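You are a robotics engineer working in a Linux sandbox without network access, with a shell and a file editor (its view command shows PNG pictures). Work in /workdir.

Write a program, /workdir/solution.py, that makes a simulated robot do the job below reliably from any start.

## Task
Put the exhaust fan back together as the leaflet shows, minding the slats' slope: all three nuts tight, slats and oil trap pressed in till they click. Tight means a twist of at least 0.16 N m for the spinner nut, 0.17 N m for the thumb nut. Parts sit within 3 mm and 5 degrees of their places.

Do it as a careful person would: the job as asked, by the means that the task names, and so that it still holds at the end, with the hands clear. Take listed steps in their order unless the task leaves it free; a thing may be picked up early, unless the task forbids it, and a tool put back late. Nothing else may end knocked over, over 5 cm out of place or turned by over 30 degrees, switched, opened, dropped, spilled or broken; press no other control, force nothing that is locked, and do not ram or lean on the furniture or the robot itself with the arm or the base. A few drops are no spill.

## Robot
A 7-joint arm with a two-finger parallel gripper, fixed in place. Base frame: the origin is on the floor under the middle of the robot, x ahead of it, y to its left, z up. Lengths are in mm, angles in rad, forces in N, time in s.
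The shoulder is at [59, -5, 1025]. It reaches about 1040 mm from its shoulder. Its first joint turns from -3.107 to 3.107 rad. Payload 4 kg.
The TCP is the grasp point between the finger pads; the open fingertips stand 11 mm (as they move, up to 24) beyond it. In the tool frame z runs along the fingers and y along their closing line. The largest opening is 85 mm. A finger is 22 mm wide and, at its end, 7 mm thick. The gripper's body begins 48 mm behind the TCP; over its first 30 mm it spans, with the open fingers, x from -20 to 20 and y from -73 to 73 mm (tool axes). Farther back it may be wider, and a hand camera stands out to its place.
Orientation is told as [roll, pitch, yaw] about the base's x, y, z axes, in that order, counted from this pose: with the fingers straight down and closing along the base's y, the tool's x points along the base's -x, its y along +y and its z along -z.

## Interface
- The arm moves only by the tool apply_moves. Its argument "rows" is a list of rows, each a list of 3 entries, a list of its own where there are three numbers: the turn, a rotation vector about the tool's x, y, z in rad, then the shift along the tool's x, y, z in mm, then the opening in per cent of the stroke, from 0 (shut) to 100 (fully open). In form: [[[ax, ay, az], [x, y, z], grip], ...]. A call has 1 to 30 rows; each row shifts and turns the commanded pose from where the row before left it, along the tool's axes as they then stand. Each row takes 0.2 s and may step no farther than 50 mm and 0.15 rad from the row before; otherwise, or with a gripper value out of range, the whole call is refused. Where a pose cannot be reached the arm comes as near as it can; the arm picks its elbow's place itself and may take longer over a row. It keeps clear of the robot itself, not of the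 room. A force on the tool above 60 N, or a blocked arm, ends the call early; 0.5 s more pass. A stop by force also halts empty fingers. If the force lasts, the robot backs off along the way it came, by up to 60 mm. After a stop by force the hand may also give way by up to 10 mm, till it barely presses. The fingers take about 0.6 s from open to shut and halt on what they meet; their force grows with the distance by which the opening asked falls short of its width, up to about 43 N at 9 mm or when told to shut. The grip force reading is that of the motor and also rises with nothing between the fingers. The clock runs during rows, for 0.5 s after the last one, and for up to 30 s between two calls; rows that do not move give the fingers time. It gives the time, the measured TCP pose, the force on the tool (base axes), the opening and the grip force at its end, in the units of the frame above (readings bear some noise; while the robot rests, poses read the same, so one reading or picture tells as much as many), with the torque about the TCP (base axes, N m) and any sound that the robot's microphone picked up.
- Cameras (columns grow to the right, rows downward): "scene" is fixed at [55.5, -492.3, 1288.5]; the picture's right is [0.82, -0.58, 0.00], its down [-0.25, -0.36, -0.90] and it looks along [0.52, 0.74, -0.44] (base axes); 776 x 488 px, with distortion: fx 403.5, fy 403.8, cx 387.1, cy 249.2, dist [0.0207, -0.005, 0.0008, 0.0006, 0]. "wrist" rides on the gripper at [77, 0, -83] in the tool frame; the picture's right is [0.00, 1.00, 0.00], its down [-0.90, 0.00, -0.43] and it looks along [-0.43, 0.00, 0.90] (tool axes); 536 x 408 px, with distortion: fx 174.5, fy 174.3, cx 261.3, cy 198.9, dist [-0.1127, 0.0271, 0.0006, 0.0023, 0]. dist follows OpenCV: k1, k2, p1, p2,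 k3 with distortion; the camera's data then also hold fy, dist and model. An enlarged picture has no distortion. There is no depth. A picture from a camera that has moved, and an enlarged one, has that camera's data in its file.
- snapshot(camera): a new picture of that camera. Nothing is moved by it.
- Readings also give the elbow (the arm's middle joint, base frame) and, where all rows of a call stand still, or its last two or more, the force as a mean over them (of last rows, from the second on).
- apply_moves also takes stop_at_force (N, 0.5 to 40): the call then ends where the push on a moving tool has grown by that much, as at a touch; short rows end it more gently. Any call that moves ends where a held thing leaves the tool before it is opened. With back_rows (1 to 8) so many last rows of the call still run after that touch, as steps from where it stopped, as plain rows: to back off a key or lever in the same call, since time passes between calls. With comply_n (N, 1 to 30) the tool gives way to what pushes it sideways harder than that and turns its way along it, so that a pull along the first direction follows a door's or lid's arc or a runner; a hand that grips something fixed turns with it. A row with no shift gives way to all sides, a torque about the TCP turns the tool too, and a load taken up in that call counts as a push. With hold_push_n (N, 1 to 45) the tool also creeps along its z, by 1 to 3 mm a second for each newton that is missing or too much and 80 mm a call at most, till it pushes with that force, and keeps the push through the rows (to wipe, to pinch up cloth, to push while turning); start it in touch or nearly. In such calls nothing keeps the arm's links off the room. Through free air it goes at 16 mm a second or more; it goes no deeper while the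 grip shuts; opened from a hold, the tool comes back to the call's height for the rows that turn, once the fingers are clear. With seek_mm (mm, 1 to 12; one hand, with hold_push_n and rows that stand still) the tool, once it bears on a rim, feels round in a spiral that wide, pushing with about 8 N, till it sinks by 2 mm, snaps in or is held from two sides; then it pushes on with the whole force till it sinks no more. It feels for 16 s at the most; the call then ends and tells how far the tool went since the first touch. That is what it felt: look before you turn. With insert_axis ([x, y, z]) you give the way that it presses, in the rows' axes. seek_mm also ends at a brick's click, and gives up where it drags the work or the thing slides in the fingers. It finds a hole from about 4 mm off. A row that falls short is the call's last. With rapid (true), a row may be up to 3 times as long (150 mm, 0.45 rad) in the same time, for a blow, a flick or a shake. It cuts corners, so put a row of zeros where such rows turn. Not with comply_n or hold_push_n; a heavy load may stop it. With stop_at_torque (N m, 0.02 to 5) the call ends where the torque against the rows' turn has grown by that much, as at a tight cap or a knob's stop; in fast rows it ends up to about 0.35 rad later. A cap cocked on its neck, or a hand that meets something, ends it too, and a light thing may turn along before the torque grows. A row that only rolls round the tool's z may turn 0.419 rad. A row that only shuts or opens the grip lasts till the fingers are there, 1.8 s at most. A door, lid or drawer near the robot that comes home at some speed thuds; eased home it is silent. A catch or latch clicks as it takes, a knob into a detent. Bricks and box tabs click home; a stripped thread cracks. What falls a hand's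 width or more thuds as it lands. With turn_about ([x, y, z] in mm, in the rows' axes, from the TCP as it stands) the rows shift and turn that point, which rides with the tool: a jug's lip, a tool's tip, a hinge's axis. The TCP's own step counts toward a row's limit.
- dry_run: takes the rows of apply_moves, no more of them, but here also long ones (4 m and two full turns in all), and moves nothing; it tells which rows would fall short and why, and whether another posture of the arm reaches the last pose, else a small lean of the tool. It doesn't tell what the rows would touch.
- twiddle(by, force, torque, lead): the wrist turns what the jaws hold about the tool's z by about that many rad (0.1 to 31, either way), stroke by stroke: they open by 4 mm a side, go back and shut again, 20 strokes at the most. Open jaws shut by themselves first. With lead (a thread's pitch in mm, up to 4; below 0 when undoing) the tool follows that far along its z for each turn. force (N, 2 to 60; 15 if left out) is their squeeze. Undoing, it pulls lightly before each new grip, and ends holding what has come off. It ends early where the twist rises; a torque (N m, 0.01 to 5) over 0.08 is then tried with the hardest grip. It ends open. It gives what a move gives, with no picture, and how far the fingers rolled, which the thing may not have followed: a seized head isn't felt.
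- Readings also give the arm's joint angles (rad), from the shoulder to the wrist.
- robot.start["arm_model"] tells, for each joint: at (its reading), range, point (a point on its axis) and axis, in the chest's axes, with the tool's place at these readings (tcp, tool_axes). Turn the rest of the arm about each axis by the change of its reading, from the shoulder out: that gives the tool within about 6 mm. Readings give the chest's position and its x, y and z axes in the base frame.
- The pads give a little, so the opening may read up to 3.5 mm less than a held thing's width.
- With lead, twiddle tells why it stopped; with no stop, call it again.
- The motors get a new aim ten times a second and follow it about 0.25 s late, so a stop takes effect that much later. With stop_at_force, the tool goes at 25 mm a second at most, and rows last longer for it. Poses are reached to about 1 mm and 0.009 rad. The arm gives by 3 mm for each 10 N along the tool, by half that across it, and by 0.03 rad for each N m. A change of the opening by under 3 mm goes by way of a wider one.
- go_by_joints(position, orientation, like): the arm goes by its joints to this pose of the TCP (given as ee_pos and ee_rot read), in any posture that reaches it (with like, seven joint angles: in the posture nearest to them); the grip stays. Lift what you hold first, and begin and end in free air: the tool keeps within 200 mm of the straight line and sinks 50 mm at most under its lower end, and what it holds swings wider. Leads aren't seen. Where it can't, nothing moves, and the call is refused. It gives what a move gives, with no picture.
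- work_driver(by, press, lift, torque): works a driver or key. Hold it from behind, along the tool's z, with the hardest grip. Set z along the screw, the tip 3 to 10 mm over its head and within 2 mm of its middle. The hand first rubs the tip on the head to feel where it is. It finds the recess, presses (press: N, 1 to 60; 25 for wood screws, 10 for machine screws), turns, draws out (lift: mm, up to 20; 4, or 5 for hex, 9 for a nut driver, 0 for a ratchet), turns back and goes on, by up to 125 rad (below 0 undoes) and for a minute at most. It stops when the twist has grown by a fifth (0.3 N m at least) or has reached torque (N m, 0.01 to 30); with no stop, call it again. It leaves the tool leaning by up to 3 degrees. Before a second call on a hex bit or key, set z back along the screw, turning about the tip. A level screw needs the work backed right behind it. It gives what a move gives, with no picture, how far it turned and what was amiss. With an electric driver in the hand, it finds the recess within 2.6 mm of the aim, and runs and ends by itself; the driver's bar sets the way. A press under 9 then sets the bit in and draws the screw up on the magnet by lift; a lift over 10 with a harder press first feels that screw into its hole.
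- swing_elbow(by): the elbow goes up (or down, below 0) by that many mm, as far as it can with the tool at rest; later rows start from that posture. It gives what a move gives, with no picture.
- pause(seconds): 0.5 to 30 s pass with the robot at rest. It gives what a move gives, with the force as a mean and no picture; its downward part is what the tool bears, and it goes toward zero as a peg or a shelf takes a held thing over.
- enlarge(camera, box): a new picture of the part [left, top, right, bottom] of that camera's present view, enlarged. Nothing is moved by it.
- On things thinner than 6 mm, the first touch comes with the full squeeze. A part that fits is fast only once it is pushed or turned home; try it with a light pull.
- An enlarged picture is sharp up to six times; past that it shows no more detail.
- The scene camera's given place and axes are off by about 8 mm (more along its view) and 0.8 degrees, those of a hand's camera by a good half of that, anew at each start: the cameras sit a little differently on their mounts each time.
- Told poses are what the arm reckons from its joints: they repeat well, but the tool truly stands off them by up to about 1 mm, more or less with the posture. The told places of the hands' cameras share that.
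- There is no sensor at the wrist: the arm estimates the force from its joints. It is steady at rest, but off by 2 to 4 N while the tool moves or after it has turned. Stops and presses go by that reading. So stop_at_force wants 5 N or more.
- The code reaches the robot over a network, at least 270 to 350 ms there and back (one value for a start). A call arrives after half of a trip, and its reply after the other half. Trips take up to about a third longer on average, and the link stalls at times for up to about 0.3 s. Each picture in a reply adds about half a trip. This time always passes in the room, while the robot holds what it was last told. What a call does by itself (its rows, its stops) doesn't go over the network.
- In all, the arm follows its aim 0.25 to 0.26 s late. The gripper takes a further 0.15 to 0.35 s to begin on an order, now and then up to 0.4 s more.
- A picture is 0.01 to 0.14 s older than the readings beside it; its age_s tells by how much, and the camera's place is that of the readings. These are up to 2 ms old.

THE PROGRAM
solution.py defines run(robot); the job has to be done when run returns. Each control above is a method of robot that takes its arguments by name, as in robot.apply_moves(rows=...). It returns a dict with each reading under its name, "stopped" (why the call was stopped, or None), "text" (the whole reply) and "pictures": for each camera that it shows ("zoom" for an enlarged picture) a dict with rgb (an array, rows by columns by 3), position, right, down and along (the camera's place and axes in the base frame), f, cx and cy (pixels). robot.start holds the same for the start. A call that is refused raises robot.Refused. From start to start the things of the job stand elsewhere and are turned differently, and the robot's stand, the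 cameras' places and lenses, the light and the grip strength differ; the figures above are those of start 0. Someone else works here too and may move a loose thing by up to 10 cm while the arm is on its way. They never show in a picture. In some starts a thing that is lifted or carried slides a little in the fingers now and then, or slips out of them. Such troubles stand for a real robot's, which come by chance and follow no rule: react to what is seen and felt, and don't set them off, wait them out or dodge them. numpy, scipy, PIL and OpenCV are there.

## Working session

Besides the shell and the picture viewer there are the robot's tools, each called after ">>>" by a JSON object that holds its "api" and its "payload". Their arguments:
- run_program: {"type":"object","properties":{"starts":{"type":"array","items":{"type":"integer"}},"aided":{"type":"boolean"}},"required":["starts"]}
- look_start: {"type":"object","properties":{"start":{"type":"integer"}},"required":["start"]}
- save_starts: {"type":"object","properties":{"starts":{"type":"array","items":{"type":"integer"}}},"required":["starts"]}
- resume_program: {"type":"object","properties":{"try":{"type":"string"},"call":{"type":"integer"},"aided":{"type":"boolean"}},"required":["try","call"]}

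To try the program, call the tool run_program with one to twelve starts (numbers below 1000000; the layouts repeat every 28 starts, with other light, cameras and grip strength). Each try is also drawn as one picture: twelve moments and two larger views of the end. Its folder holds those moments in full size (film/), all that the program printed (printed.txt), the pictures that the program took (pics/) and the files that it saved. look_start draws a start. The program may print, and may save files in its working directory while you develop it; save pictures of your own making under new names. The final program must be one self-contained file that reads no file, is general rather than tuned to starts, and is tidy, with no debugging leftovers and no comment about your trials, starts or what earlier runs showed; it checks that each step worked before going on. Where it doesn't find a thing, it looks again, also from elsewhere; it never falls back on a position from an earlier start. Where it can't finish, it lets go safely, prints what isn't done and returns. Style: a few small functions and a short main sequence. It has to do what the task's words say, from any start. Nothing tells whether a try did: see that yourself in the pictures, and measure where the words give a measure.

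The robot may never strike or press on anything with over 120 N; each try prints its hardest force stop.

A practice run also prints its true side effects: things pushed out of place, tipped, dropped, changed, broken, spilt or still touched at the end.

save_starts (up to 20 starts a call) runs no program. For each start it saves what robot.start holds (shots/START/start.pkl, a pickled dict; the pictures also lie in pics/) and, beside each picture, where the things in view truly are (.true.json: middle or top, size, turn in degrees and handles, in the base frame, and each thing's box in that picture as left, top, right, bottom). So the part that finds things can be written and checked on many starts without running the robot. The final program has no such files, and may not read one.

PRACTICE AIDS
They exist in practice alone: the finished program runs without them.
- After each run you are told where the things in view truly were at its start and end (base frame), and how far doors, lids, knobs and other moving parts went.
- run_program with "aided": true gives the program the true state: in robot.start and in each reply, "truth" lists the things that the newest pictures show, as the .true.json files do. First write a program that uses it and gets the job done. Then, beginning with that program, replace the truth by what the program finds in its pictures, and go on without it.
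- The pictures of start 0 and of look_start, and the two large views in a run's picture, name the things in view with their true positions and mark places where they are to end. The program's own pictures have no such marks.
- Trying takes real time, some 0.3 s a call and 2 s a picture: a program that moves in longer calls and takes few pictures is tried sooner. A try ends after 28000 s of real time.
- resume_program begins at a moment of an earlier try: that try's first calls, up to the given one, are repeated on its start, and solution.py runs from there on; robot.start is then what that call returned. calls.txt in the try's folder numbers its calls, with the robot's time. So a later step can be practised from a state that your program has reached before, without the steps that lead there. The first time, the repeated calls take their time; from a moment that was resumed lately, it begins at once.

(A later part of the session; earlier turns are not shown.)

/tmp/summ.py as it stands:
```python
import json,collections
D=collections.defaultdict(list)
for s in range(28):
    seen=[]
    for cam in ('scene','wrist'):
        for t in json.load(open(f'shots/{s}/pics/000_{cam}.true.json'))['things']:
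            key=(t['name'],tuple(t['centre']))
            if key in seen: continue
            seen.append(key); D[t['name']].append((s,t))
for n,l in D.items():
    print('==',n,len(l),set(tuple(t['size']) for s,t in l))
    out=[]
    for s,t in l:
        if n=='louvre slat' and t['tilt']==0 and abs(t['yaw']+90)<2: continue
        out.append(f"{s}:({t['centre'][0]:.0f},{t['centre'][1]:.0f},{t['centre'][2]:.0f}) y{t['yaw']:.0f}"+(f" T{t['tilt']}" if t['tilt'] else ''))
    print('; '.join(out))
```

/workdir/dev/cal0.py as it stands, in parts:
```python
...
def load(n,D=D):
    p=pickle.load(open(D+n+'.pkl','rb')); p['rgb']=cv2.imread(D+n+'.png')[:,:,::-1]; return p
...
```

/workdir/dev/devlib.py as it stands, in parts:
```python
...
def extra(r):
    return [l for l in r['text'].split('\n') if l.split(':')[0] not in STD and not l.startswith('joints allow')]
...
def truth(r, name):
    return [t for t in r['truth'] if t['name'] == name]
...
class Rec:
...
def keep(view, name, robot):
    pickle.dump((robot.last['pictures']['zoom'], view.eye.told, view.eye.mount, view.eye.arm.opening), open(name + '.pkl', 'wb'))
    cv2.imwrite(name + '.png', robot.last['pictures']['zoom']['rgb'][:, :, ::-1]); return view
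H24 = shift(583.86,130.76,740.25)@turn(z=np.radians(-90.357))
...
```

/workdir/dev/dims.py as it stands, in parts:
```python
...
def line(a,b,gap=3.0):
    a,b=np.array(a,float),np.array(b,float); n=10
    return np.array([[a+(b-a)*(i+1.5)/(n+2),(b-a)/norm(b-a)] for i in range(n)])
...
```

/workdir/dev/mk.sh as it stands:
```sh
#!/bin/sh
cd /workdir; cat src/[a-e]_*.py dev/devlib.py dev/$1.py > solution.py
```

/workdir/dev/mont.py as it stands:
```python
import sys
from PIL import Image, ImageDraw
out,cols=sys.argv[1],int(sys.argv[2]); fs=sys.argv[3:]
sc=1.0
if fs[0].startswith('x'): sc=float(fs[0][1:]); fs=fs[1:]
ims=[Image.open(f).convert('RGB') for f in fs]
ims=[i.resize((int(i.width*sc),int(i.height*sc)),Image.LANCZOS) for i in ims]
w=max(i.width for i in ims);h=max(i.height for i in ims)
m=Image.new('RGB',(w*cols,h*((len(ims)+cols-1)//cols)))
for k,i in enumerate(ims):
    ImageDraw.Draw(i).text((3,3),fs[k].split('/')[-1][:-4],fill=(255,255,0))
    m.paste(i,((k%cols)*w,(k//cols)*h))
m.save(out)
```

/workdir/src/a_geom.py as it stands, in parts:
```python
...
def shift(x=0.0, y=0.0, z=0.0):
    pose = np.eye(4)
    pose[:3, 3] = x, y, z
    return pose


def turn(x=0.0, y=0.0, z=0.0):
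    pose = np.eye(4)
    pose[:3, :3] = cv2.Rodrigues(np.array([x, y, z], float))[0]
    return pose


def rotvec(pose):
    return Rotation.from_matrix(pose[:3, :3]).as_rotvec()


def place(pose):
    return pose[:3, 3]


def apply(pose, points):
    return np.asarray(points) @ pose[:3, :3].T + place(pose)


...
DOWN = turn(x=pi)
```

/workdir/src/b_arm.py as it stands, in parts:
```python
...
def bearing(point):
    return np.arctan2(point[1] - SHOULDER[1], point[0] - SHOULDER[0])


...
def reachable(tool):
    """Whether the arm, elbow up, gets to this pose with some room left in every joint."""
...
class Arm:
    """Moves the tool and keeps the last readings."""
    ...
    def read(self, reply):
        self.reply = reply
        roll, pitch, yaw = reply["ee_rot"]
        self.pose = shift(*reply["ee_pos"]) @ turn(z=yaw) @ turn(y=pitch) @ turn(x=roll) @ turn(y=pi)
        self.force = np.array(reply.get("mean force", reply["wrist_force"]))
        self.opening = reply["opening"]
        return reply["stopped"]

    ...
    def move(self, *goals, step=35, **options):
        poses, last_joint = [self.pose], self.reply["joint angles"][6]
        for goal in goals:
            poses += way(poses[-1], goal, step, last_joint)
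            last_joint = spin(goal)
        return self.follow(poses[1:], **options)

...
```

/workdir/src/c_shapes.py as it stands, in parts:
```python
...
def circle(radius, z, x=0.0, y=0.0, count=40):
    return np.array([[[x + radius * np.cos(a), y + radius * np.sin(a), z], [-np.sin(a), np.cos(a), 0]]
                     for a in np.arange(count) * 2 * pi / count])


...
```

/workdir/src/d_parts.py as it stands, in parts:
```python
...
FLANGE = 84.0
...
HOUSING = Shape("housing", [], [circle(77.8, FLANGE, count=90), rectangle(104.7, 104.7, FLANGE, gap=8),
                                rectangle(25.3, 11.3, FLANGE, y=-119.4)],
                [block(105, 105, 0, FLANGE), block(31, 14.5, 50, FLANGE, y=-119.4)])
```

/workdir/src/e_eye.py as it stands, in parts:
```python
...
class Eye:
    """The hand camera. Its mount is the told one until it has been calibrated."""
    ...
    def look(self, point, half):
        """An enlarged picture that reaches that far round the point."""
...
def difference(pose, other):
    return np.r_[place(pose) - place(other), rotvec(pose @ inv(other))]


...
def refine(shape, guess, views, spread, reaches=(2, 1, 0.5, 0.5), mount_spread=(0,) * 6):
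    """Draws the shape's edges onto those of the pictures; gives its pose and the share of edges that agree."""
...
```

View /workdir/start0/pics/000_scene.png

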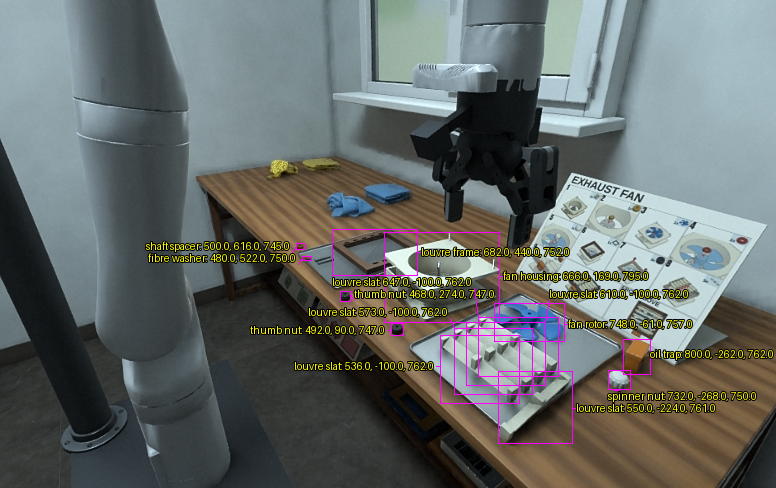

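```bash
cd /workdir && python /tmp/summ.py | cut -c1-2500; cat shots/0/pics/000_scene.true.json | head -60; ls shots/0 shots/0/pics
```

```text
== fan housing 28 {(210.0, 239.0, 111.0)}
0:(666,169,795) y-98; 1:(683,-32,795) y-95; 2:(645,254,795) y91; 3:(619,52,795) y-89; 4:(619,149,795) y-90; 5:(696,156,795) y96; 6:(633,150,795) y-88; 7:(630,207,795) y-88; 8:(672,120,795) y-82; 9:(611,209,795) y-92; 10:(572,223,795) y-98; 11:(555,169,795) y-77; 12:(657,109,795) y-90; 13:(625,29,795) y-92; 14:(719,72,795) y-81; 15:(685,169,795) y-93; 16:(660,161,795) y-89; 17:(517,367,795) y-46; 18:(665,128,795) y-94; 19:(710,183,795) y-91; 20:(729,106,795) y-97; 21:(628,162,795) y98; 22:(594,118,795) y-87; 23:(558,152,795) y-94; 24:(570,132,795) y-90; 25:(697,96,795) y-90; 26:(633,158,795) y-87; 27:(585,369,795) y-44
== shaft spacer 28 {(22.0, 22.0, 10.0)}
0:(500,616,745) y-166; 1:(573,408,745) y91; 2:(519,743,745) y166; 3:(566,527,745) y151; 4:(634,589,745) y-62; 5:(477,596,745) y23; 6:(474,441,749) y69; 7:(453,267,745) y110; 8:(472,376,749) y-41; 9:(512,437,749) y-89; 10:(442,480,749) y-148; 11:(392,381,745) y103; 12:(499,145,745) y-73; 13:(506,402,749) y-88; 14:(511,365,745) y72; 15:(468,269,745) y85; 16:(450,584,745) y-21; 17:(207,478,749) y137; 18:(503,562,745) y90; 19:(513,414,745) y-77; 20:(506,384,745) y-28; 21:(477,657,745) y72; 22:(495,350,749) y162; 23:(451,666,745) y90; 24:(423,584,745) y167; 25:(496,94,745) y162; 26:(413,504,745) y119; 27:(149,506,745) y112
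== fan rotor 28 {(146.0, 144.0, 26.0)}
0:(748,-61,757) y-90; 1:(752,-270,757) y-90; 2:(702,30,757) y-90; 3:(702,-170,757) y-90; 4:(692,-80,757) y-91; 5:(752,-70,757) y-90; 6:(702,-70,757) y-90; 7:(702,-20,757) y-90; 8:(702,-121,757) y-90; 9:(716,-76,757) y175; 10:(652,-20,757) y-90; 11:(702,-70,757) y-90; 12:(756,-126,757) y-90; 13:(702,-221,757) y-90; 14:(802,-170,757) y-90; 15:(752,-70,757) y-90; 16:(752,-70,757) y-90; 17:(723,269,757) y-45; 18:(758,-113,757) y178; 19:(811,-82,757) y-92; 20:(802,-120,757) y-90; 21:(752,-71,757) y-90; 22:(702,-120,757) y-90; 23:(652,-70,757) y-90; 24:(652,-118,757) y-91; 25:(764,-127,757) y-90; 26:(702,-70,757) y-90; 27:(793,269,757) y-45
== fibre washer 27 {(26.0, 26.0, 4.0)}
0:(480,522,750) y142 T19; 1:(452,173,742) y122; 2:(450,371,742) y-152; 3:(508,333,751) y-129 T22; 4:(430,264,742) y94; 5:(514,542,750) y-132 T17; 6:(502,308,751) y120 T52; 7:(607,357,750) y87 T44; 8:(436,218,742) y-84; 9:(478,402,746) y-120; 10:(347,407,742) y-123; 11:(596,638,742) y-91; 12:(599,257,751) y-113 T51; 13:(458,96,742) y71; 14:(569,497,742) y78; 15:(534,343,746) y-139; 16:(462,465,742) y-24; 17:(95,691,742) y129; 18:(458,572,742) y-57; 19:(496,567,742) y84; 20:(496,207,742) y-15; 21:(491,492,751) y137 T21; 22:(400,325,742) y177; 23:(448,301,748) y-137 T30; 24:(504,555,742) y-79; 26:(533,646,742) y-34; 27:(335,280,742) y168
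== louvre frame 28 {(210.0, 210.0, 16.0)}
0:(682,440,752) y-91; 1:(693,233,752) y-89; 2:(646,530,752) y-92; 3:(648,322,752) y-89; 4:(640,440,752) y-90; 5:(695,435,752) y-87; 6:(640,440,752) y-90; 7:(640,490,752) y-90; 8:(640,390,752) y-90; 9:(640,490,752) y-90; 10:(590,490,752) y-90; 11:(640,440,752) y-90; 12:(690,390,752) y-90; 13:(640,290,752) y-90; 14:(747,355,752) y-89; 15:(690,440,752) y-90; 16:(690,440,752) y-90; 17:(327,580,752) y-46; 18:(690,390,752) y-90; 19:(744,442,752) y-92; 20:(748,389,752) y-90; 21:(697,483,752) y-88; 22:(640,390,752) y-90; 23:(590,440,752) y-90; 24:(590,390,752) y-90; 25:(696,419,752) y-83; 26:(640,440,752) y-90; 27:(385,594,752) y-38
== spinner nut 28 {(32.0, 32.0, 21.0)}
0:(732,-268,750) y-45; 1:(762,-460,750) y18; 2:(596,-161,750) y-58; 3:(796,-389,750) y-145; 4:(664,-318,750) y148; 5:(809,-185,754) y99; 6:(761,-204,754) y17; 7:(745,-147,754) y90; 8:(709,-356,750) y33; 9:(757,-255,750) y-92; 10:(710,-232,750) y-117; 11:(683,-190,754) y-98; 12:(731,-238,754) y50; 13:(790,-103,750) y73; 14:(845,-361,750) y159; 15:(597,-305,750) y63; 16:(795,-197,754) y90; 17:(633,-5,754) y159; 18:(792,-224,754) y-69; 19:(889,-304,750) y106; 20:(843,-260,754) y93; 21:(817,58,750) y61; 22:(775,72,750) y-28; 23:(558,-261,750) y-80; 24:(695,-245,754) y89; 25:(624,-341,750) y-93; 26:(754,-276,750) y-16; 27:(869,70,750) y160
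== thumb nut 56 {(25.0, 25.0, 14.0)}
0:(468,274,747) y-82; 0:(492,90,747) y-78; 1:(530,459,747) y85; 1:(508,223,751) y8; 2:(429,220,747) y-54; 2:(454,303,747) y94; 3:(397,394,747) y26; 3:(783,88,747) y-160; 4:(694,293,747) y84; 4:(446,630,747) y-78; 5:(502,154,747) y-18; 5:(612,634,747) y98; 6:(411,501,747) y-42; 6:(452,175,747) y-43; 7:(411,408,747) y10; 7:(435,142,747) y82; 8:(434,89,747) y-31; 8:(503,581,747) y87; 9:(476,650,747) y122; 9:(445,217,747) y4; 10:(363,517,747) y105; 10:(406,294,747) y-115; 11:(397,567,747) y-173; 11:(742,198,747) y139; 12:(463,525,747) y153; 12:(446,416,747) y-1; 13:(620,453,747) y-111; 13:(558,471,747) y146; 14:(554,124,747) y99; 14:(523,63,747) y156; 15:(489,187,747) y156; 15:(510,612,747) y-178; 16:(487,213,747) y5; 16:(554,630,747) y118; 17:(313,318,747) y90; 17:(188,676,747) y-134; 18:(543,488,751) y-134; 18:(493,159,747) y118; 19:(526,162,747) y-116; 19:(761,675,747) y53; 20:(550,191,747) y142; 20:(527,80,747) y28; 21:(453,173,747) y57; 21:(454,265,747) y23; 22:(554,561,747) y40; 22:(402,379,747) y161; 23:(414,620,747) y8; 23:(391,268,747) y-120; 24:(373,220,747) y148; 24:(363,544,747) y68; 25:(658,246,747) y-13; 25:(544,146,747) y151; 26:(450,270,747) y149; 26:(470,446,751) y-125; 27:(242,675,747) y135; 27:(268,362,747) y-69
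== louvre slat 140 {(180.0, 22.0, 36.0)}
0:(550,-224,761) y-176 T10; 1:(485,-86,758) y108; 2:(416,24,760) y76 T3; 3:(452,40,758) y94; 3:(641,-355,760) y95 T2; 5:(460,-21,756) y100 T88; 6:(712,-284,758) y3; 6:(402,-108,758) y97; 6:(504,-91,762) y78; 7:(434,-102,760) y-106 T3; 7:(623,-216,758) y176; 8:(431,-212,761) y87 T10; 9:(403,-151,758) y-88; 10:(354,67,758) y81; 13:(418,-222,760) y-106 T1; 13:(731,-399,760) y-78 T2; 15:(463,-124,758) y-88; 16:(682,-283,758) y-22; 16:(841,-275,758) y87; 16:(634,-88,762) y97; 16:(450,-112,758) y93; 17:(397,191,758) y124; 17:(601,92,762) y-45; 17:(627,118,762) y-45; 17:(653,144,762) y-45; 17:(680,170,762) y-45; 18:(750,-313,758) y0; 19:(561,-111,762) y-92; 19:(598,-113,762) y-92; 19:(635,-114,762) y-92; 19:(672,-116,762) y-92; 19:(709,-117,762) y-92; 21:(714,-279,758) y4; 22:(411,-54,758) y89; 22:(541,-307,755) y164 T87; 23:(374,46,758) y-101; 23:(379,-182,760) y-98 T1; 24:(383,-100,759) y-105 T11; 24:(482,-213,757) y91 T58; 24:(635,-352,758) y-18; 25:(460,-139,758) y-85; 26:(428,-117,760) y-80 T1; 27:(646,66,762) y-45; 27:(672,92,762) y-45; 27:(636,-4,758) y-43; 27:(724,144,762) y-45; 27:(750,170,762) y-45
== oil trap 28 {(56.0, 27.0, 44.0)}
0:(800,-262,762) y-169; 1:(681,-481,762) y-43; 2:(694,-218,762) y77; 3:(737,-295,766) y157; 4:(702,-219,766) y-132; 5:(797,-292,762) y42; 6:(673,-197,766) y0; 7:(673,-147,766) y0; 8:(645,-305,762) y0; 9:(703,-229,762) y103; 10:(587,-238,753) y-153 T86; 11:(752,-280,762) y-61; 12:(809,-331,762) y172; 13:(625,-432,762) y-49; 14:(781,-375,762) y35; 15:(723,-197,766) y0; 16:(723,-197,766) y0; 17:(874,147,762) y67; 18:(723,-247,766) y0; 19:(748,-219,766) y104; 20:(826,-378,762) y-141; 21:(771,-198,766) y-111; 22:(713,-352,762) y-178; 23:(695,-281,762) y-1; 24:(623,-244,766) y-1; 25:(771,-358,762) y123;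 26:(610,-273,762) y73; 27:(944,122,762) y-4
== rotor tray 15 {(260.0, 360.0, 11.0)}
1:(655,-310,745) y-90; 2:(605,-10,745) y-90; 4:(595,-119,745) y-91; 6:(605,-110,745) y-90; 7:(605,-60,745) y-90; 8:(605,-160,745) y-90; 9:(605,-60,745) y-90; 10:(555,-60,745) y-90; 11:(605,-110,745) y-90; 14:(705,-210,745) y-90; 16:(655,-110,745) y-90; 18:(655,-160,745) y-90; 19:(713,-117,745) y-92; 22:(605,-160,745) y-90; 26:(605,-110,745) y-90
== frame tray 4 {(260.0, 340.0, 12.0)}
3:(603,320,746) y-89; 12:(645,390,746) y-90; 17:(295,549,746) y-46; 24:(545,390,746) y-90
== fan leaflet 1 {(420.0, 193.0, 265.0)}
10:(909,-63,873) y-107
{"time_s": 0.0, "things": [{"name": "fan housing", "centre": [666.0, 169.0, 795.0], "size": [210.0, 239.0, 111.0], "yaw": -98.0, "tilt": 0, "foot_top_z": [740.0, 851.0], "box": [384, 232, 499, 322]}, {"name": "shaft spacer", "centre": [500.0, 616.0, 745.0], "size": [22.0, 22.0, 10.0], "yaw": -166.0, "tilt": 0, "foot_top_z": [740.0, 750.0], "box": [296, 243, 304, 249]}, {"name": "fan rotor", "centre": [748.0, -61.0, 757.0], "size": [146.0, 144.0, 26.0], "yaw": -90.0, "tilt": 0, "foot_top_z": [744.0, 770.0], "box": [494, 303, 564, 341]}, {"name": "fibre washer", "centre": [480.0, 522.0, 750.0], "size": [26.0, 26.0, 4.0], "yaw": 142.0, "tilt": 19, "foot_top_z": [742.0, 758.0], "box": [302, 256, 311, 260]}, {"name": "louvre frame", "centre": [682.0, 440.0, 752.0], "size": [210.0, 210.0, 16.0], "yaw": -91.0, "tilt": 0, "foot_top_z": [744.0, 760.0], "box": [332, 229, 417, 275]}, {"name": "spinner nut", "centre": [732.0, -268.0, 750.0], "size": [32.0, 32.0, 21.0], "yaw": -45.0, "tilt": 0, "foot_top_z": [740.0, 761.0], "box": [608, 370, 630, 389]}, {"name": "thumb nut", "centre": [468.0, 274.0, 747.0], "size": [25.0, 25.0, 14.0], "yaw": -82.0, "tilt": 0, "foot_top_z":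 [740.0, 754.0], "box": [340, 291, 350, 301]}, {"name": "thumb nut", "centre": [492.0, 90.0, 747.0], "size": [25.0, 25.0, 14.0], "yaw": -78.0, "tilt": 0, "foot_top_z": [740.0, 754.0], "box": [391, 323, 403, 335]}, {"name": "louvre slat", "centre": [550.0, -224.0, 761.0], "size": [180.0, 22.0, 36.0], "yaw": -176.0, "tilt": 10, "foot_top_z": [739.0, 782.0], "box": [498, 371, 572, 443]}, {"name": "louvre slat", "centre": [536.0, -100.0, 762.0], "size": [180.0, 22.0, 36.0], "yaw": -90.0, "tilt": 0, "foot_top_z": [744.0, 780.0], "box": [440, 335, 519, 403]}, {"name": "louvre slat", "centre": [573.0, -100.0, 762.0], "size": [180.0, 22.0, 36.0], "yaw": -90.0, "tilt": 0, "foot_top_z": [744.0, 780.0], "box": [454, 328, 532, 394]}, {"name": "louvre slat", "centre": [610.0, -100.0, 762.0], "size": [180.0, 22.0, 36.0], "yaw": -90.0, "tilt": 0, "foot_top_z": [744.0, 780.0], "box": [466, 322, 545, 385]}, {"name": "louvre slat", "centre": [647.0, -100.0, 762.0], "size": [180.0, 22.0, 36.0], "yaw": -90.0, "tilt": 0, "foot_top_z": [744.0, 780.0], "box": [478, 317, 558, 376]}, {"name": "oil trap", "centre": [800.0, -262.0, 762.0], "size": [56.0, 27.0, 44.0], "yaw": -169.0, "tilt": 0, "foot_top_z": [740.0, 784.0], "box": [623, 339, 650, 374]}]}shots/0:
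pics
start.pkl

shots/0/pics:
000_scene.json
000_scene.png
000_scene.true.json
000_wrist.json
000_wrist.png
000_wrist.true.json
```

```bash
cd /workdir && cat > dev/e7.py <<'EOF'
def viewpoint(eye, point, distance, outward=0.0, side=0.0, yaw=0.0, aside=0.1):
    for more in np.arange(0, 0.8, 0.05):
        frame = turn(z=bearing(point)) @ turn(y=-more) @ turn(z=yaw)
        sight = apply(frame, [np.tan(outward), np.tan(side), -1])
        tool = frame @ turn(y=-outward - aside) @ DOWN
        tool = shift(*point - distance * sight / norm(sight) - apply(tool, place(eye.mount))) @ tool
        if reachable(tool):
            return tool
def run(robot):
    t0=time.time()
    robot = Rec(robot); a = Arm(robot); eye = Eye(a)
    p=np.array([640,0,740.])
    a.move(viewpoint(eye,p,480)); keep(eye.look(p,400),'wide',robot)
    h = truth(robot.start,'fan housing')[0]
    H = shift(*h['centre'][:2],740) @ turn(z=np.radians(h['yaw'])) @ shift(y=14.5)
    c = apply(H,[0,0,FLANGE]); b = bearing(c)
    views=[]
    for k,(o,s,y) in enumerate([(0,0,-1.57),(0,0.5,0),(0.6,0,0),(0,-0.5,0),(0,0,1.57),(-0.45,0,1.57)]):
        T=viewpoint(eye,c,260,o,s,y)
        if T is None: print('no',k); continue
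        a.move(T); views.append(keep(eye.look(c,135),f'cal{k}',robot))
        if extra(a.reply): print(k,extra(a.reply))
    H0=H
    H,s=refine(HOUSING,H,views,[9,9,9,0,0,.1],(6,4,2,1,.5,.5),[5,5,5,.02,.02,.02])
    print('H',difference(H,H0),round(s,2),place(inv(eye.told)@eye.mount),rotvec(inv(eye.told)@eye.mount)*1000)
    pickle.dump((H,eye.told,eye.mount),open('cal.pkl','wb'))
    st=[(430,x) for x in (0.75,0.25,-0.25,-0.75)]+[(740,x) for x in (-0.7,-0.35,0,0.35,0.7)]
    for k,(r,az) in enumerate(st):
        p=np.array([60+r*np.cos(b+az),r*np.sin(b+az),740])
        a.move(viewpoint(eye,p,420)); keep(eye.look(p,205),f'sv{k}',robot)
        if extra(a.reply): print(k,extra(a.reply))
    print('t',a.reply['t'],'real',round(t0%10000),round(time.time()%10000))
EOF
sh dev/mk.sh e7
```

```text
(no output)
```

>>> {"api": "run_program", "payload": {"starts": [5,7,22,24], "aided": true}}

```text
start 5: the program ran to its end; ended at 54 s after 30 calls; force stops 0; side effects: none; picture: runs/014_start5/film.png
truly, at the start (base frame, mm): fan housing middle [696.0, 156.0, 795.0], turned 96.0 degrees; shaft spacer middle [477.0, 596.0, 745.0], turned 23.0 degrees; fan rotor middle [752.0, -70.0, 757.0], turned -90.0 degrees; fibre washer middle [514.0, 542.0, 750.0], turned -132.0 degrees; louvre frame middle [695.0, 435.0, 752.0], turned -87.0 degrees; spinner nut middle [809.0, -185.0, 754.0], turned 99.0 degrees; thumb nut middle [502.0, 154.0, 747.0], turned -18.0 degrees; thumb nut middle [612.0, 634.0, 747.0], turned 98.0 degrees; louvre slat middle [460.0, -21.0, 756.0], turned 100.0 degrees; louvre slat middle [540.0, -110.0, 762.0], turned -90.0 degrees; louvre slat middle [577.0, -110.0, 762.0], turned -90.0 degrees; louvre slat middle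 [614.0, -110.0, 762.0], turned -90.0 degrees; louvre slat middle [651.0, -110.0, 762.0], turned -90.0 degrees; oil trap middle [797.0, -292.0, 762.0], turned 42.0 degrees
truly, at the end (base frame, mm): fan housing middle [696.0, 156.0, 795.0], turned 96.0 degrees; shaft spacer middle [477.0, 596.0, 745.0], turned 23.0 degrees; fan rotor middle [752.0, -70.0, 757.0], turned -90.0 degrees; fibre washer middle [514.0, 542.0, 750.0], turned -132.0 degrees; louvre frame middle [695.0, 435.0, 752.0], turned -87.0 degrees; spinner nut middle [809.0, -185.0, 754.0], turned 99.0 degrees; thumb nut middle [502.0, 154.0, 747.0], turned -18.0 degrees; thumb nut middle [612.0, 634.0, 747.0], turned 98.0 degrees; louvre slat middle [460.0, -21.0, 756.0], turned 100.0 degrees; louvre slat middle [540.0, -110.0, 762.0], turned -90.0 degrees; louvre slat middle [577.0, -110.0, 762.0], turned -90.0 degrees; louvre slat middle [614.0, -110.0, 762.0], turned -90.0 degrees; louvre slat middle [651.0, -110.0, 762.0], turned -90.0 degrees; oil trap middle [797.0, -292.0, 762.0], turned 42.0 degrees; frame tray middle [650.0, 433.0, 746.0], turned -87.0 degrees
no 2
H [-1.75 -0.48  1.69 -0.    0.    0.  ] 0.99 [-2.52 -3.3   1.56] [ 9.09 -2.51 12.13]
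t 53.4 real 9269 9355

start 7: the program ran to its end; ended at 57 s after 30 calls; force stops 0; side effects: none; picture: runs/014_start7/film.png
truly, at the start (base frame, mm): fan housing middle [630.0, 207.0, 795.0], turned -88.0 degrees; shaft spacer middle [453.0, 267.0, 745.0], turned 110.0 degrees; fan rotor middle [702.0, -20.0, 757.0], turned -90.0 degrees; fibre washer middle [607.0, 357.0, 750.0], turned 87.0 degrees; louvre frame middle [640.0, 490.0, 752.0], turned -90.0 degrees; spinner nut middle [745.0, -147.0, 754.0], turned 90.0 degrees; thumb nut middle [411.0, 408.0, 747.0], turned 10.0 degrees; thumb nut middle [435.0, 142.0, 747.0], turned 82.0 degrees; louvre slat middle [434.0, -102.0, 760.0], turned -106.0 degrees; louvre slat middle [623.0, -216.0, 758.0], turned 176.0 degrees; louvre slat middle [527.0, -60.0, 762.0], turned -90.0 degrees; louvre slat middle [564.0, -60.0, 762.0], turned -90.0 degrees; louvre slat middle [601.0, -60.0, 762.0], turned -90.0 degrees; oil trap middle [673.0, -147.0, 766.0], turned 0.0 degrees; rotor tray middle [605.0, -60.0, 745.0], turned -90.0 degrees
truly, at the end (base frame, mm): fan housing middle [630.0, 207.0, 795.0], turned -88.0 degrees; shaft spacer middle [453.0, 267.0, 745.0], turned 110.0 degrees; fan rotor middle [702.0, -20.0, 757.0], turned -90.0 degrees; fibre washer middle [607.0, 357.0, 750.0], turned 87.0 degrees; louvre frame middle [640.0, 490.0, 752.0], turned -90.0 degrees; spinner nut middle [745.0, -147.0, 754.0], turned 90.0 degrees; thumb nut middle [411.0, 408.0, 747.0], turned 10.0 degrees; thumb nut middle [435.0, 142.0, 747.0], turned 82.0 degrees; louvre slat middle [434.0, -102.0, 760.0], turned -106.0 degrees; louvre slat middle [623.0, -216.0, 758.0], turned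 176.0 degrees; louvre slat middle [527.0, -60.0, 762.0], turned -90.0 degrees; louvre slat middle [564.0, -60.0, 762.0], turned -90.0 degrees; louvre slat middle [601.0, -60.0, 762.0], turned -90.0 degrees; oil trap middle [673.0, -147.0, 766.0], turned 0.0 degrees; frame tray middle [595.0, 490.0, 746.0], turned -90.0 degrees
no 2
H [-0.71  0.05  0.75 -0.   -0.   -0.01] 1.0 [-3.88  0.23 -4.65] [ 4.63 -2.01 -0.66]
t 56.3 real 9268 9358

start 22: the program ran to its end; ended at 54 s after 30 calls; force stops 0; side effects: none; picture: runs/014_start22/film.png
truly, at the start (base frame, mm): fan housing middle [594.0, 118.0, 795.0], turned -87.0 degrees; shaft spacer middle [495.0, 350.0, 749.0], turned 162.0 degrees; fan rotor middle [702.0, -120.0, 757.0], turned -90.0 degrees; fibre washer middle [400.0, 325.0, 742.0], turned 177.0 degrees; louvre frame middle [640.0, 390.0, 752.0], turned -90.0 degrees; spinner nut middle [775.0, 72.0, 750.0], turned -28.0 degrees; thumb nut middle [554.0, 561.0, 747.0], turned 40.0 degrees; thumb nut middle [402.0, 379.0, 747.0], turned 161.0 degrees; louvre slat middle [411.0, -54.0, 758.0], turned 89.0 degrees; louvre slat middle [541.0, -307.0, 755.0], turned 164.0 degrees; louvre slat middle [527.0, -160.0, 762.0], turned -90.0 degrees; louvre slat middle [564.0, -160.0, 762.0], turned -90.0 degrees; louvre slat middle [601.0, -160.0, 762.0], turned -90.0 degrees; oil trap middle [713.0, -352.0, 762.0], turned -178.0 degrees; rotor tray middle [605.0, -160.0, 745.0], turned -90.0 degrees
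truly, at the end (base frame, mm): fan housing middle [594.0, 118.0, 795.0], turned -87.0 degrees; shaft spacer middle [495.0, 350.0, 749.0], turned 162.0 degrees; fan rotor middle [702.0, -120.0, 757.0], turned -90.0 degrees; fibre washer middle [400.0, 325.0, 742.0], turned 177.0 degrees; louvre frame middle [640.0, 390.0, 752.0], turned -90.0 degrees; spinner nut middle [775.0, 72.0, 750.0], turned -28.0 degrees; thumb nut middle [554.0, 561.0, 747.0], turned 40.0 degrees; thumb nut middle [402.0, 379.0, 747.0], turned 161.0 degrees; louvre slat middle [411.0, -54.0, 758.0], turned 89.0 degrees; louvre slat middle [541.0, -307.0, 755.0], turned 164.0 degrees; louvre slat middle [527.0, -160.0, 762.0], turned -90.0 degrees; louvre slat middle [564.0, -160.0, 762.0], turned -90.0 degrees; louvre slat middle [601.0, -160.0, 762.0], turned -90.0 degrees; oil trap middle [713.0, -352.0, 762.0], turned -178.0 degrees; frame tray middle [595.0, 390.0, 746.0], turned -90.0 degrees
no 2
H [-0.98  0.69  0.21 -0.   -0.   -0.  ] 1.0 [4.33 2.96 3.2 ] [-6.47 -4.96  2.71]
t 53.1 real 9267 9353

start 24: the program ran to its end; ended at 54 s after 30 calls; force stops 0; side effects: none; picture: runs/014_start24/film.png
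truly, at the start (base frame, mm): fan housing middle [570.0, 132.0, 795.0], turned -90.0 degrees; shaft spacer middle [423.0, 584.0, 745.0], turned 167.0 degrees; fan rotor middle [652.0, -118.0, 757.0], turned -91.0 degrees; fibre washer middle [504.0, 555.0, 742.0], turned -79.0 degrees; louvre frame middle [590.0, 390.0, 752.0], turned -90.0 degrees; spinner nut middle [695.0, -245.0, 754.0], turned 89.0 degrees; thumb nut middle [373.0, 220.0, 747.0], turned 148.0 degrees; thumb nut middle [363.0, 544.0, 747.0], turned 68.0 degrees; louvre slat middle [383.0, -100.0, 759.0], turned -105.0 degrees; louvre slat middle [440.0, -156.0, 762.0], turned -91.0 degrees; louvre slat middle [482.0, -213.0, 757.0], turned 91.0 degrees; louvre slat middle [635.0, -352.0, 758.0], turned -18.0 degrees; louvre slat middle [551.0, -157.0, 762.0], turned -91.0 degrees; oil trap middle [623.0, -244.0, 766.0], turned -1.0 degrees; frame tray middle [545.0, 390.0, 746.0], turned -90.0 degrees
truly, at the end (base frame, mm): fan housing middle [570.0, 132.0, 795.0], turned -90.0 degrees; shaft spacer middle [423.0, 584.0, 745.0], turned 167.0 degrees; fan rotor middle [652.0, -118.0, 757.0], turned -91.0 degrees; fibre washer middle [504.0, 555.0, 742.0], turned -79.0 degrees; louvre frame middle [590.0, 390.0, 752.0], turned -90.0 degrees; spinner nut middle [695.0, -245.0, 754.0], turned 89.0 degrees; thumb nut middle [373.0, 220.0, 747.0], turned 148.0 degrees; thumb nut middle [363.0, 544.0, 747.0], turned 68.0 degrees; louvre slat middle [383.0, -100.0, 759.0], turned -105.0 degrees; louvre slat middle [440.0, -156.0, 762.0], turned -91.0 degrees; louvre slat middle [482.0, -213.0, 757.0], turned 91.0 degrees; louvre slat middle [635.0, -352.0, 758.0], turned -18.0 degrees; louvre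 slat middle [551.0, -157.0, 762.0], turned -91.0 degrees; oil trap middle [623.0, -244.0, 766.0], turned -1.0 degrees; frame tray middle [545.0, 390.0, 746.0], turned -90.0 degrees
no 2
H [-0.81 -1.2   0.87 -0.   -0.   -0.01] 1.0 [-3.46 -2.98 -9.81] [-2.87 -0.58  1.8 ]
t 53.1 real 9267 9352
```

```bash
cd /workdir && R=runs/014_start7 && python dev/mont.py view/a.png 4 x0.9 $R/wide.png $R/sv?.png $R/cal0.png $R/cal5.png; cat $R/calls.txt | head -40
```

```text
1 5.9 s apply_moves
2 6.3 s enlarge
3 9.8 s apply_moves
4 10.2 s enlarge
5 14.3 s apply_moves
6 14.7 s enlarge
7 17.8 s apply_moves
8 18.2 s enlarge
9 22.3 s apply_moves
10 22.8 s enlarge
11 25.1 s apply_moves
12 25.5 s enlarge
13 29.6 s apply_moves
14 30.0 s enlarge
15 32.7 s apply_moves
16 33.2 s enlarge
17 35.9 s apply_moves
18 36.2 s enlarge
19 39.0 s apply_moves
20 39.5 s enlarge
21 43.0 s apply_moves
22 43.4 s enlarge
23 46.3 s apply_moves
24 46.6 s enlarge
25 49.5 s apply_moves
26 49.9 s enlarge
27 52.9 s apply_moves
28 53.3 s enlarge
29 56.3 s apply_moves
30 56.7 s enlarge
```

View /workdir/view/a.png

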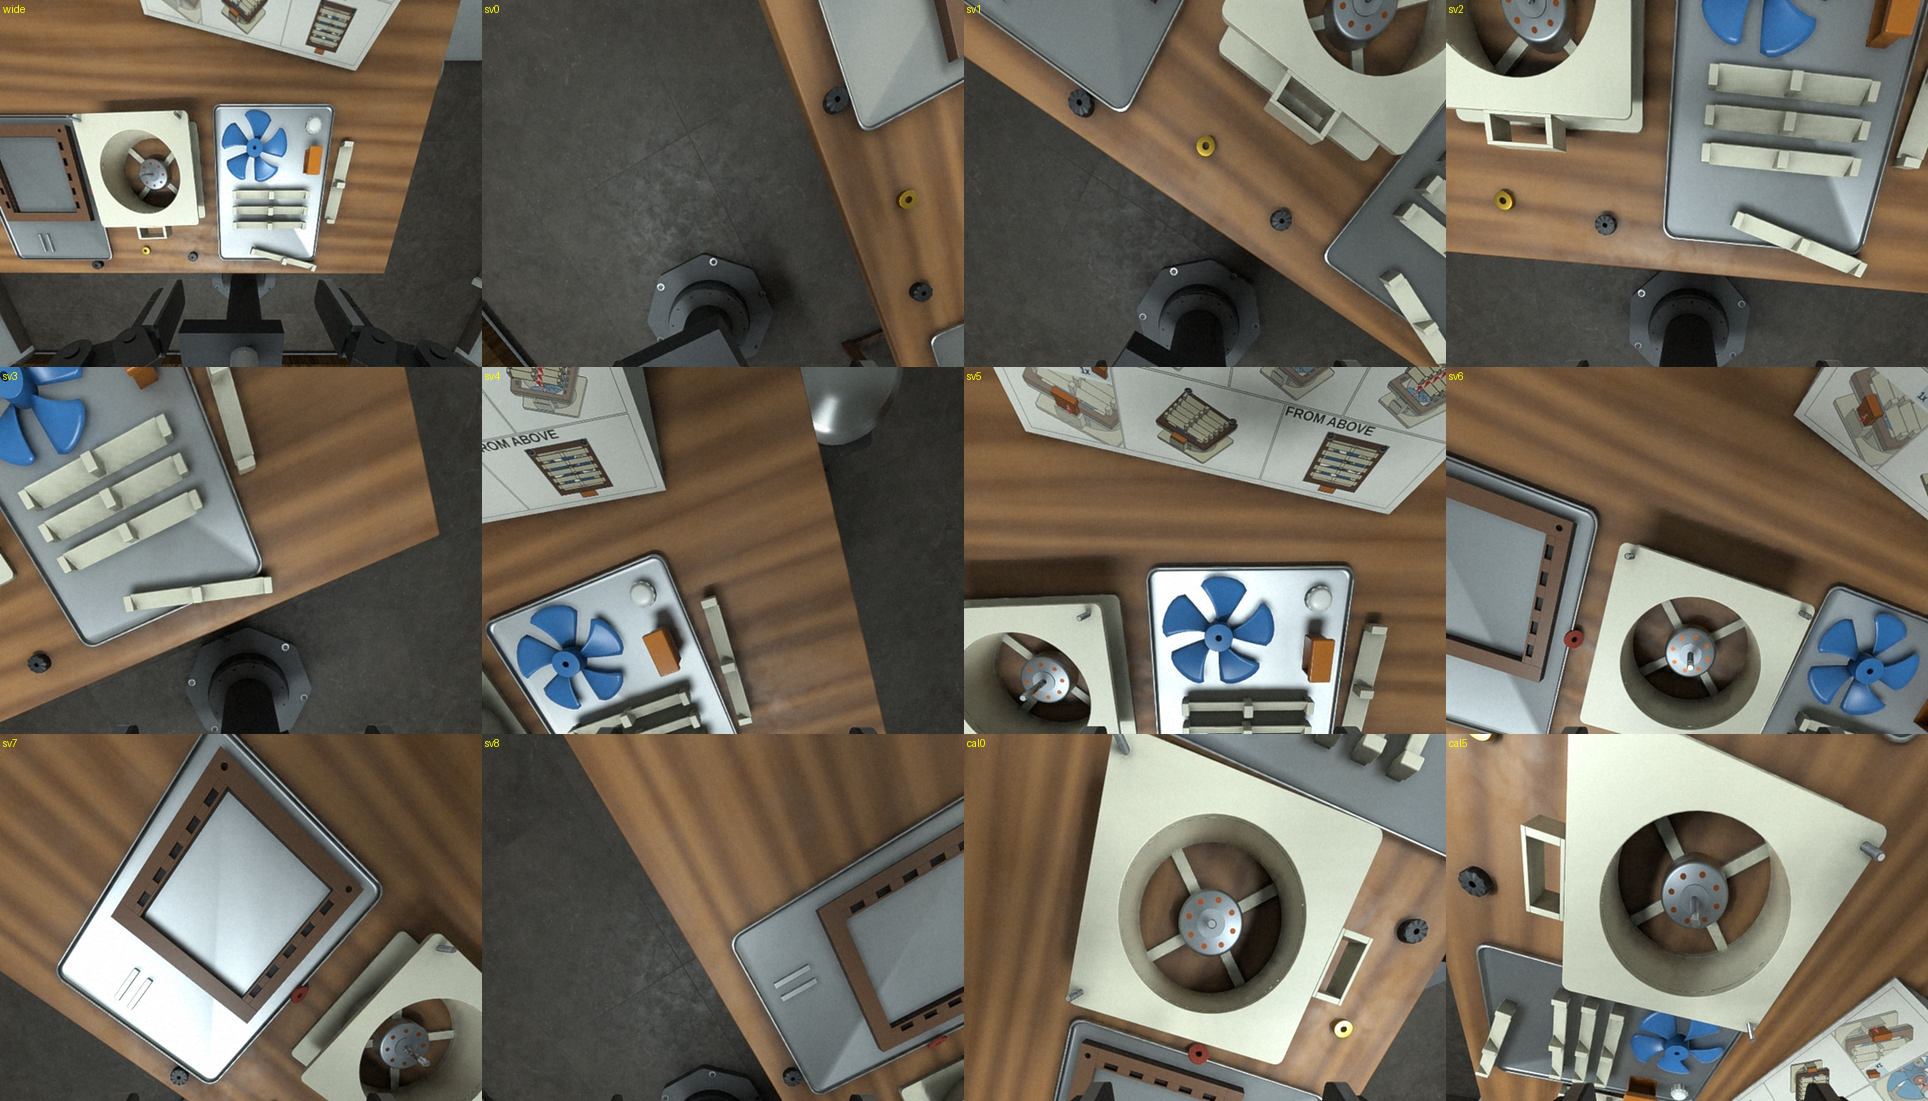

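```bash
cd /workdir && cat > dev/lay.py <<'EOF'
import json, numpy as np
def layout(s):
    seen={}
    for cam in ('scene','wrist'):
        for t in json.load(open(f'/workdir/shots/{s%28}/pics/000_{cam}.true.json'))['things']:
            seen[(t['name'],tuple(t['centre']))]=t
    return list(seen.values())
EOF
cat > /tmp/cov.py <<'EOF'
exec(open('/workdir/dev/off.py').read()); exec(open('/workdir/dev/lay.py').read())
im=np.full((700,1500,3),255,np.uint8)
P=[]
for s in range(28):
    L=layout(s); h=[t for t in L if t['name']=='fan housing'][0]; b=bearing(h['centre'])
    for t in L:
        if 'tray' in t['name'] or 'leaflet' in t['name'] or 'housing' in t['name']: continue
        T=inv(shift(*h['centre'][:2])@turn(z=b))@shift(*t['centre'])@turn(z=np.radians(t['yaw']))
        c=apply(T,np.array([[-1,-1,0],[1,-1,0],[1,1,0],[-1,1,0]])*np.array(t['size'])/2)
        P.append((s,t['name'],c))
        cv2.polylines(im,[np.c_[750-c[:,1],350-c[:,0]].astype(np.int32)],True,(0,0,200) if t['size'][0]<60 else (150,150,150),1)
for k in range(-700,701,100): cv2.line(im,(750+k,0),(750+k,700),(220,220,220)); cv2.line(im,(0,350+k),(1500,350+k),(220,220,220))
cv2.circle(im,(750,350),5,0,-1)
cv2.imwrite('/workdir/view/b.png',cv2.resize(im,None,fx=.6,fy=.6,interpolation=cv2.INTER_AREA))
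EOF
python /tmp/cov.py; R=runs/009_start24; python dev/mont.py view/a.png 4 x0.9 $R/sl1.png $R/sl2.png $R/sm?.png $R/se?.png $R/ot1.png $R/ot3.png $R/sn2.png $R/ro1.png
```

```text
Traceback (most recent call last):
  File "/workdir/dev/mont.py", line 6, in <module>
    ims=[Image.open(f).convert('RGB') for f in fs]
         ~~~~~~~~~~^^^
FileNotFoundError: [Errno 2] No such file or directory: 'runs/009_start24/sl1.png'
```

View /workdir/view/b.png

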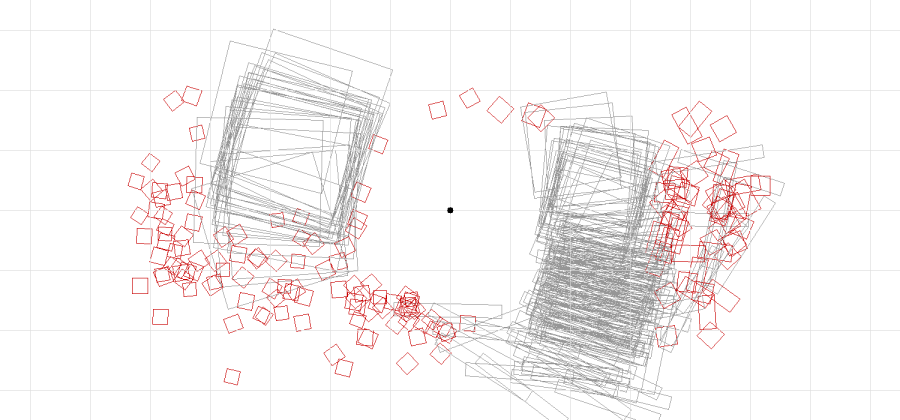

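View /workdir/view/a.png

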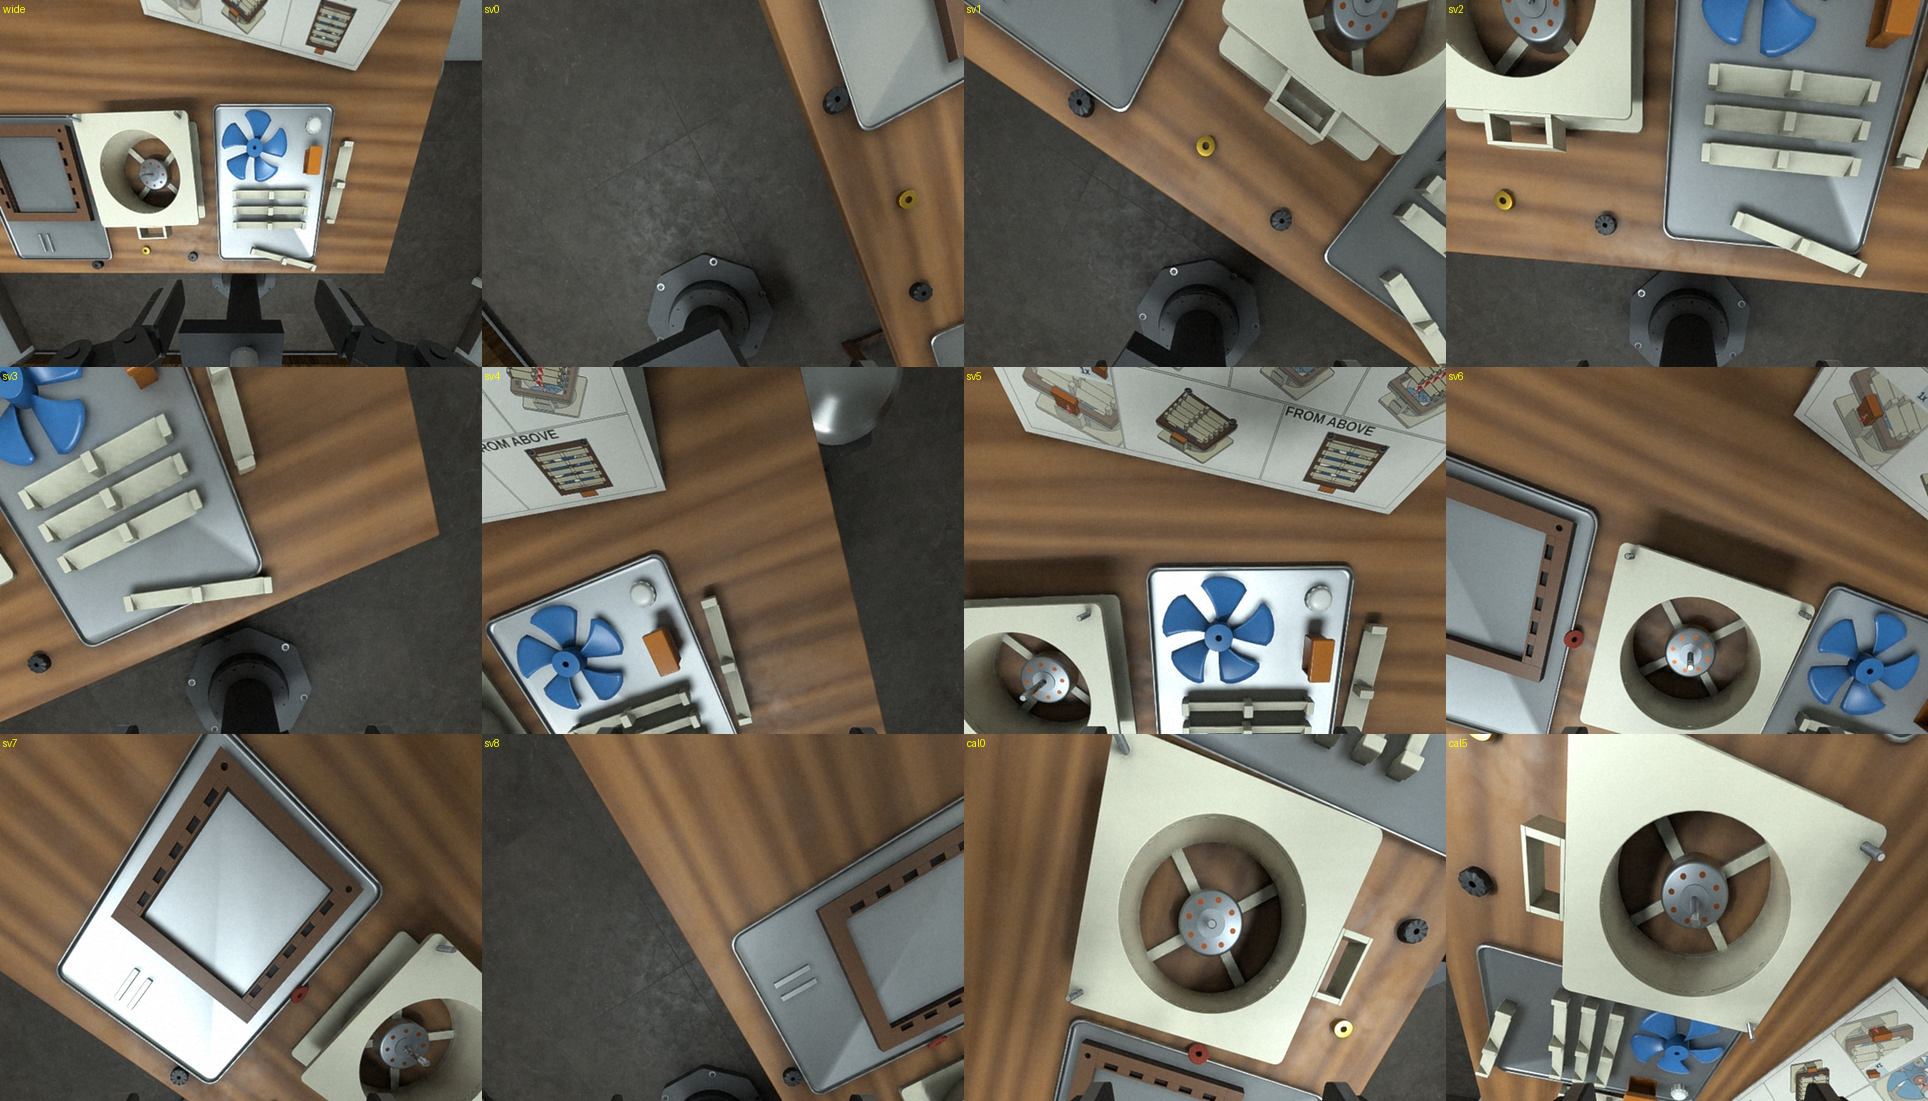

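```bash
cd /workdir && python - <<'EOF'
s=open('dev/e7.py').read()
s=s.replace("[(0,0,-1.57),(0,0.5,0),(0.6,0,0),(0,-0.5,0),(0,0,1.57),(-0.45,0,1.57)]","[(0.45,0,-1.57),(-0.45,0,-1.57),(0,0.5,0),(0,-0.5,0),(0.45,0,1.57),(-0.45,0,1.57)]")
i=s.index("    st=[")
s=s[:i]+'''    st=[(-160,y) for y in (440,220,0,-220,-440)]+[(100,y) for y in (-440,-220,0,220,440)]
    things={}
    for k,(x,y) in enumerate(st):
        p=apply(shift(*place(H))@turn(z=b),[x,y,0])
        a.move(viewpoint(eye,p,420)); keep(eye.look(p,205),f'sv{k}',robot)
        for t in robot.last['truth']: things[(t['name'],tuple(np.round(np.array(t['centre'])/8)))]=t
        if extra(a.reply): print(k,extra(a.reply))
    things=sorted(things.values(),key=lambda t:-bearing(t['centre']))
    pickle.dump(things,open('things.pkl','wb'))
    for i,t in enumerate(things):
        if any(w in t['name'] for w in ('tray','leaflet','housing','cloth')) or max(t['size'])>215: continue
        p=np.array(t['centre']); half=max(t['size'])*0.55+30
        for k,(o,s) in enumerate([(0,-0.45),(0.4,0),(0,0.45)]):
            T=viewpoint(eye,p,280,o,s)
            if T is None: print('no',t['name'],k); continue
            a.move(T); keep(eye.look(p,half),f'p{i}_{k}',robot)
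            if extra(a.reply): print(k,extra(a.reply))
    print('t',a.reply['t'],'real',round(t0%10000),round(time.time()%10000))
'''
open('dev/e8.py','w').write(s)
s=open('dev/devlib.py').read()
s=s.replace("""    cv2.imwrite(name + '.png', robot.last['pictures']['zoom']['rgb'][:, :, ::-1]); return view""","    return view")
open('dev/devlib.py','w').write(s)
EOF
sh dev/mk.sh e8; df -h /workdir | tail -1; du -sh runs/014_start7
```

```text
/dev/vda        252G  1.8G   80G   3% /
36M	runs/014_start7
```

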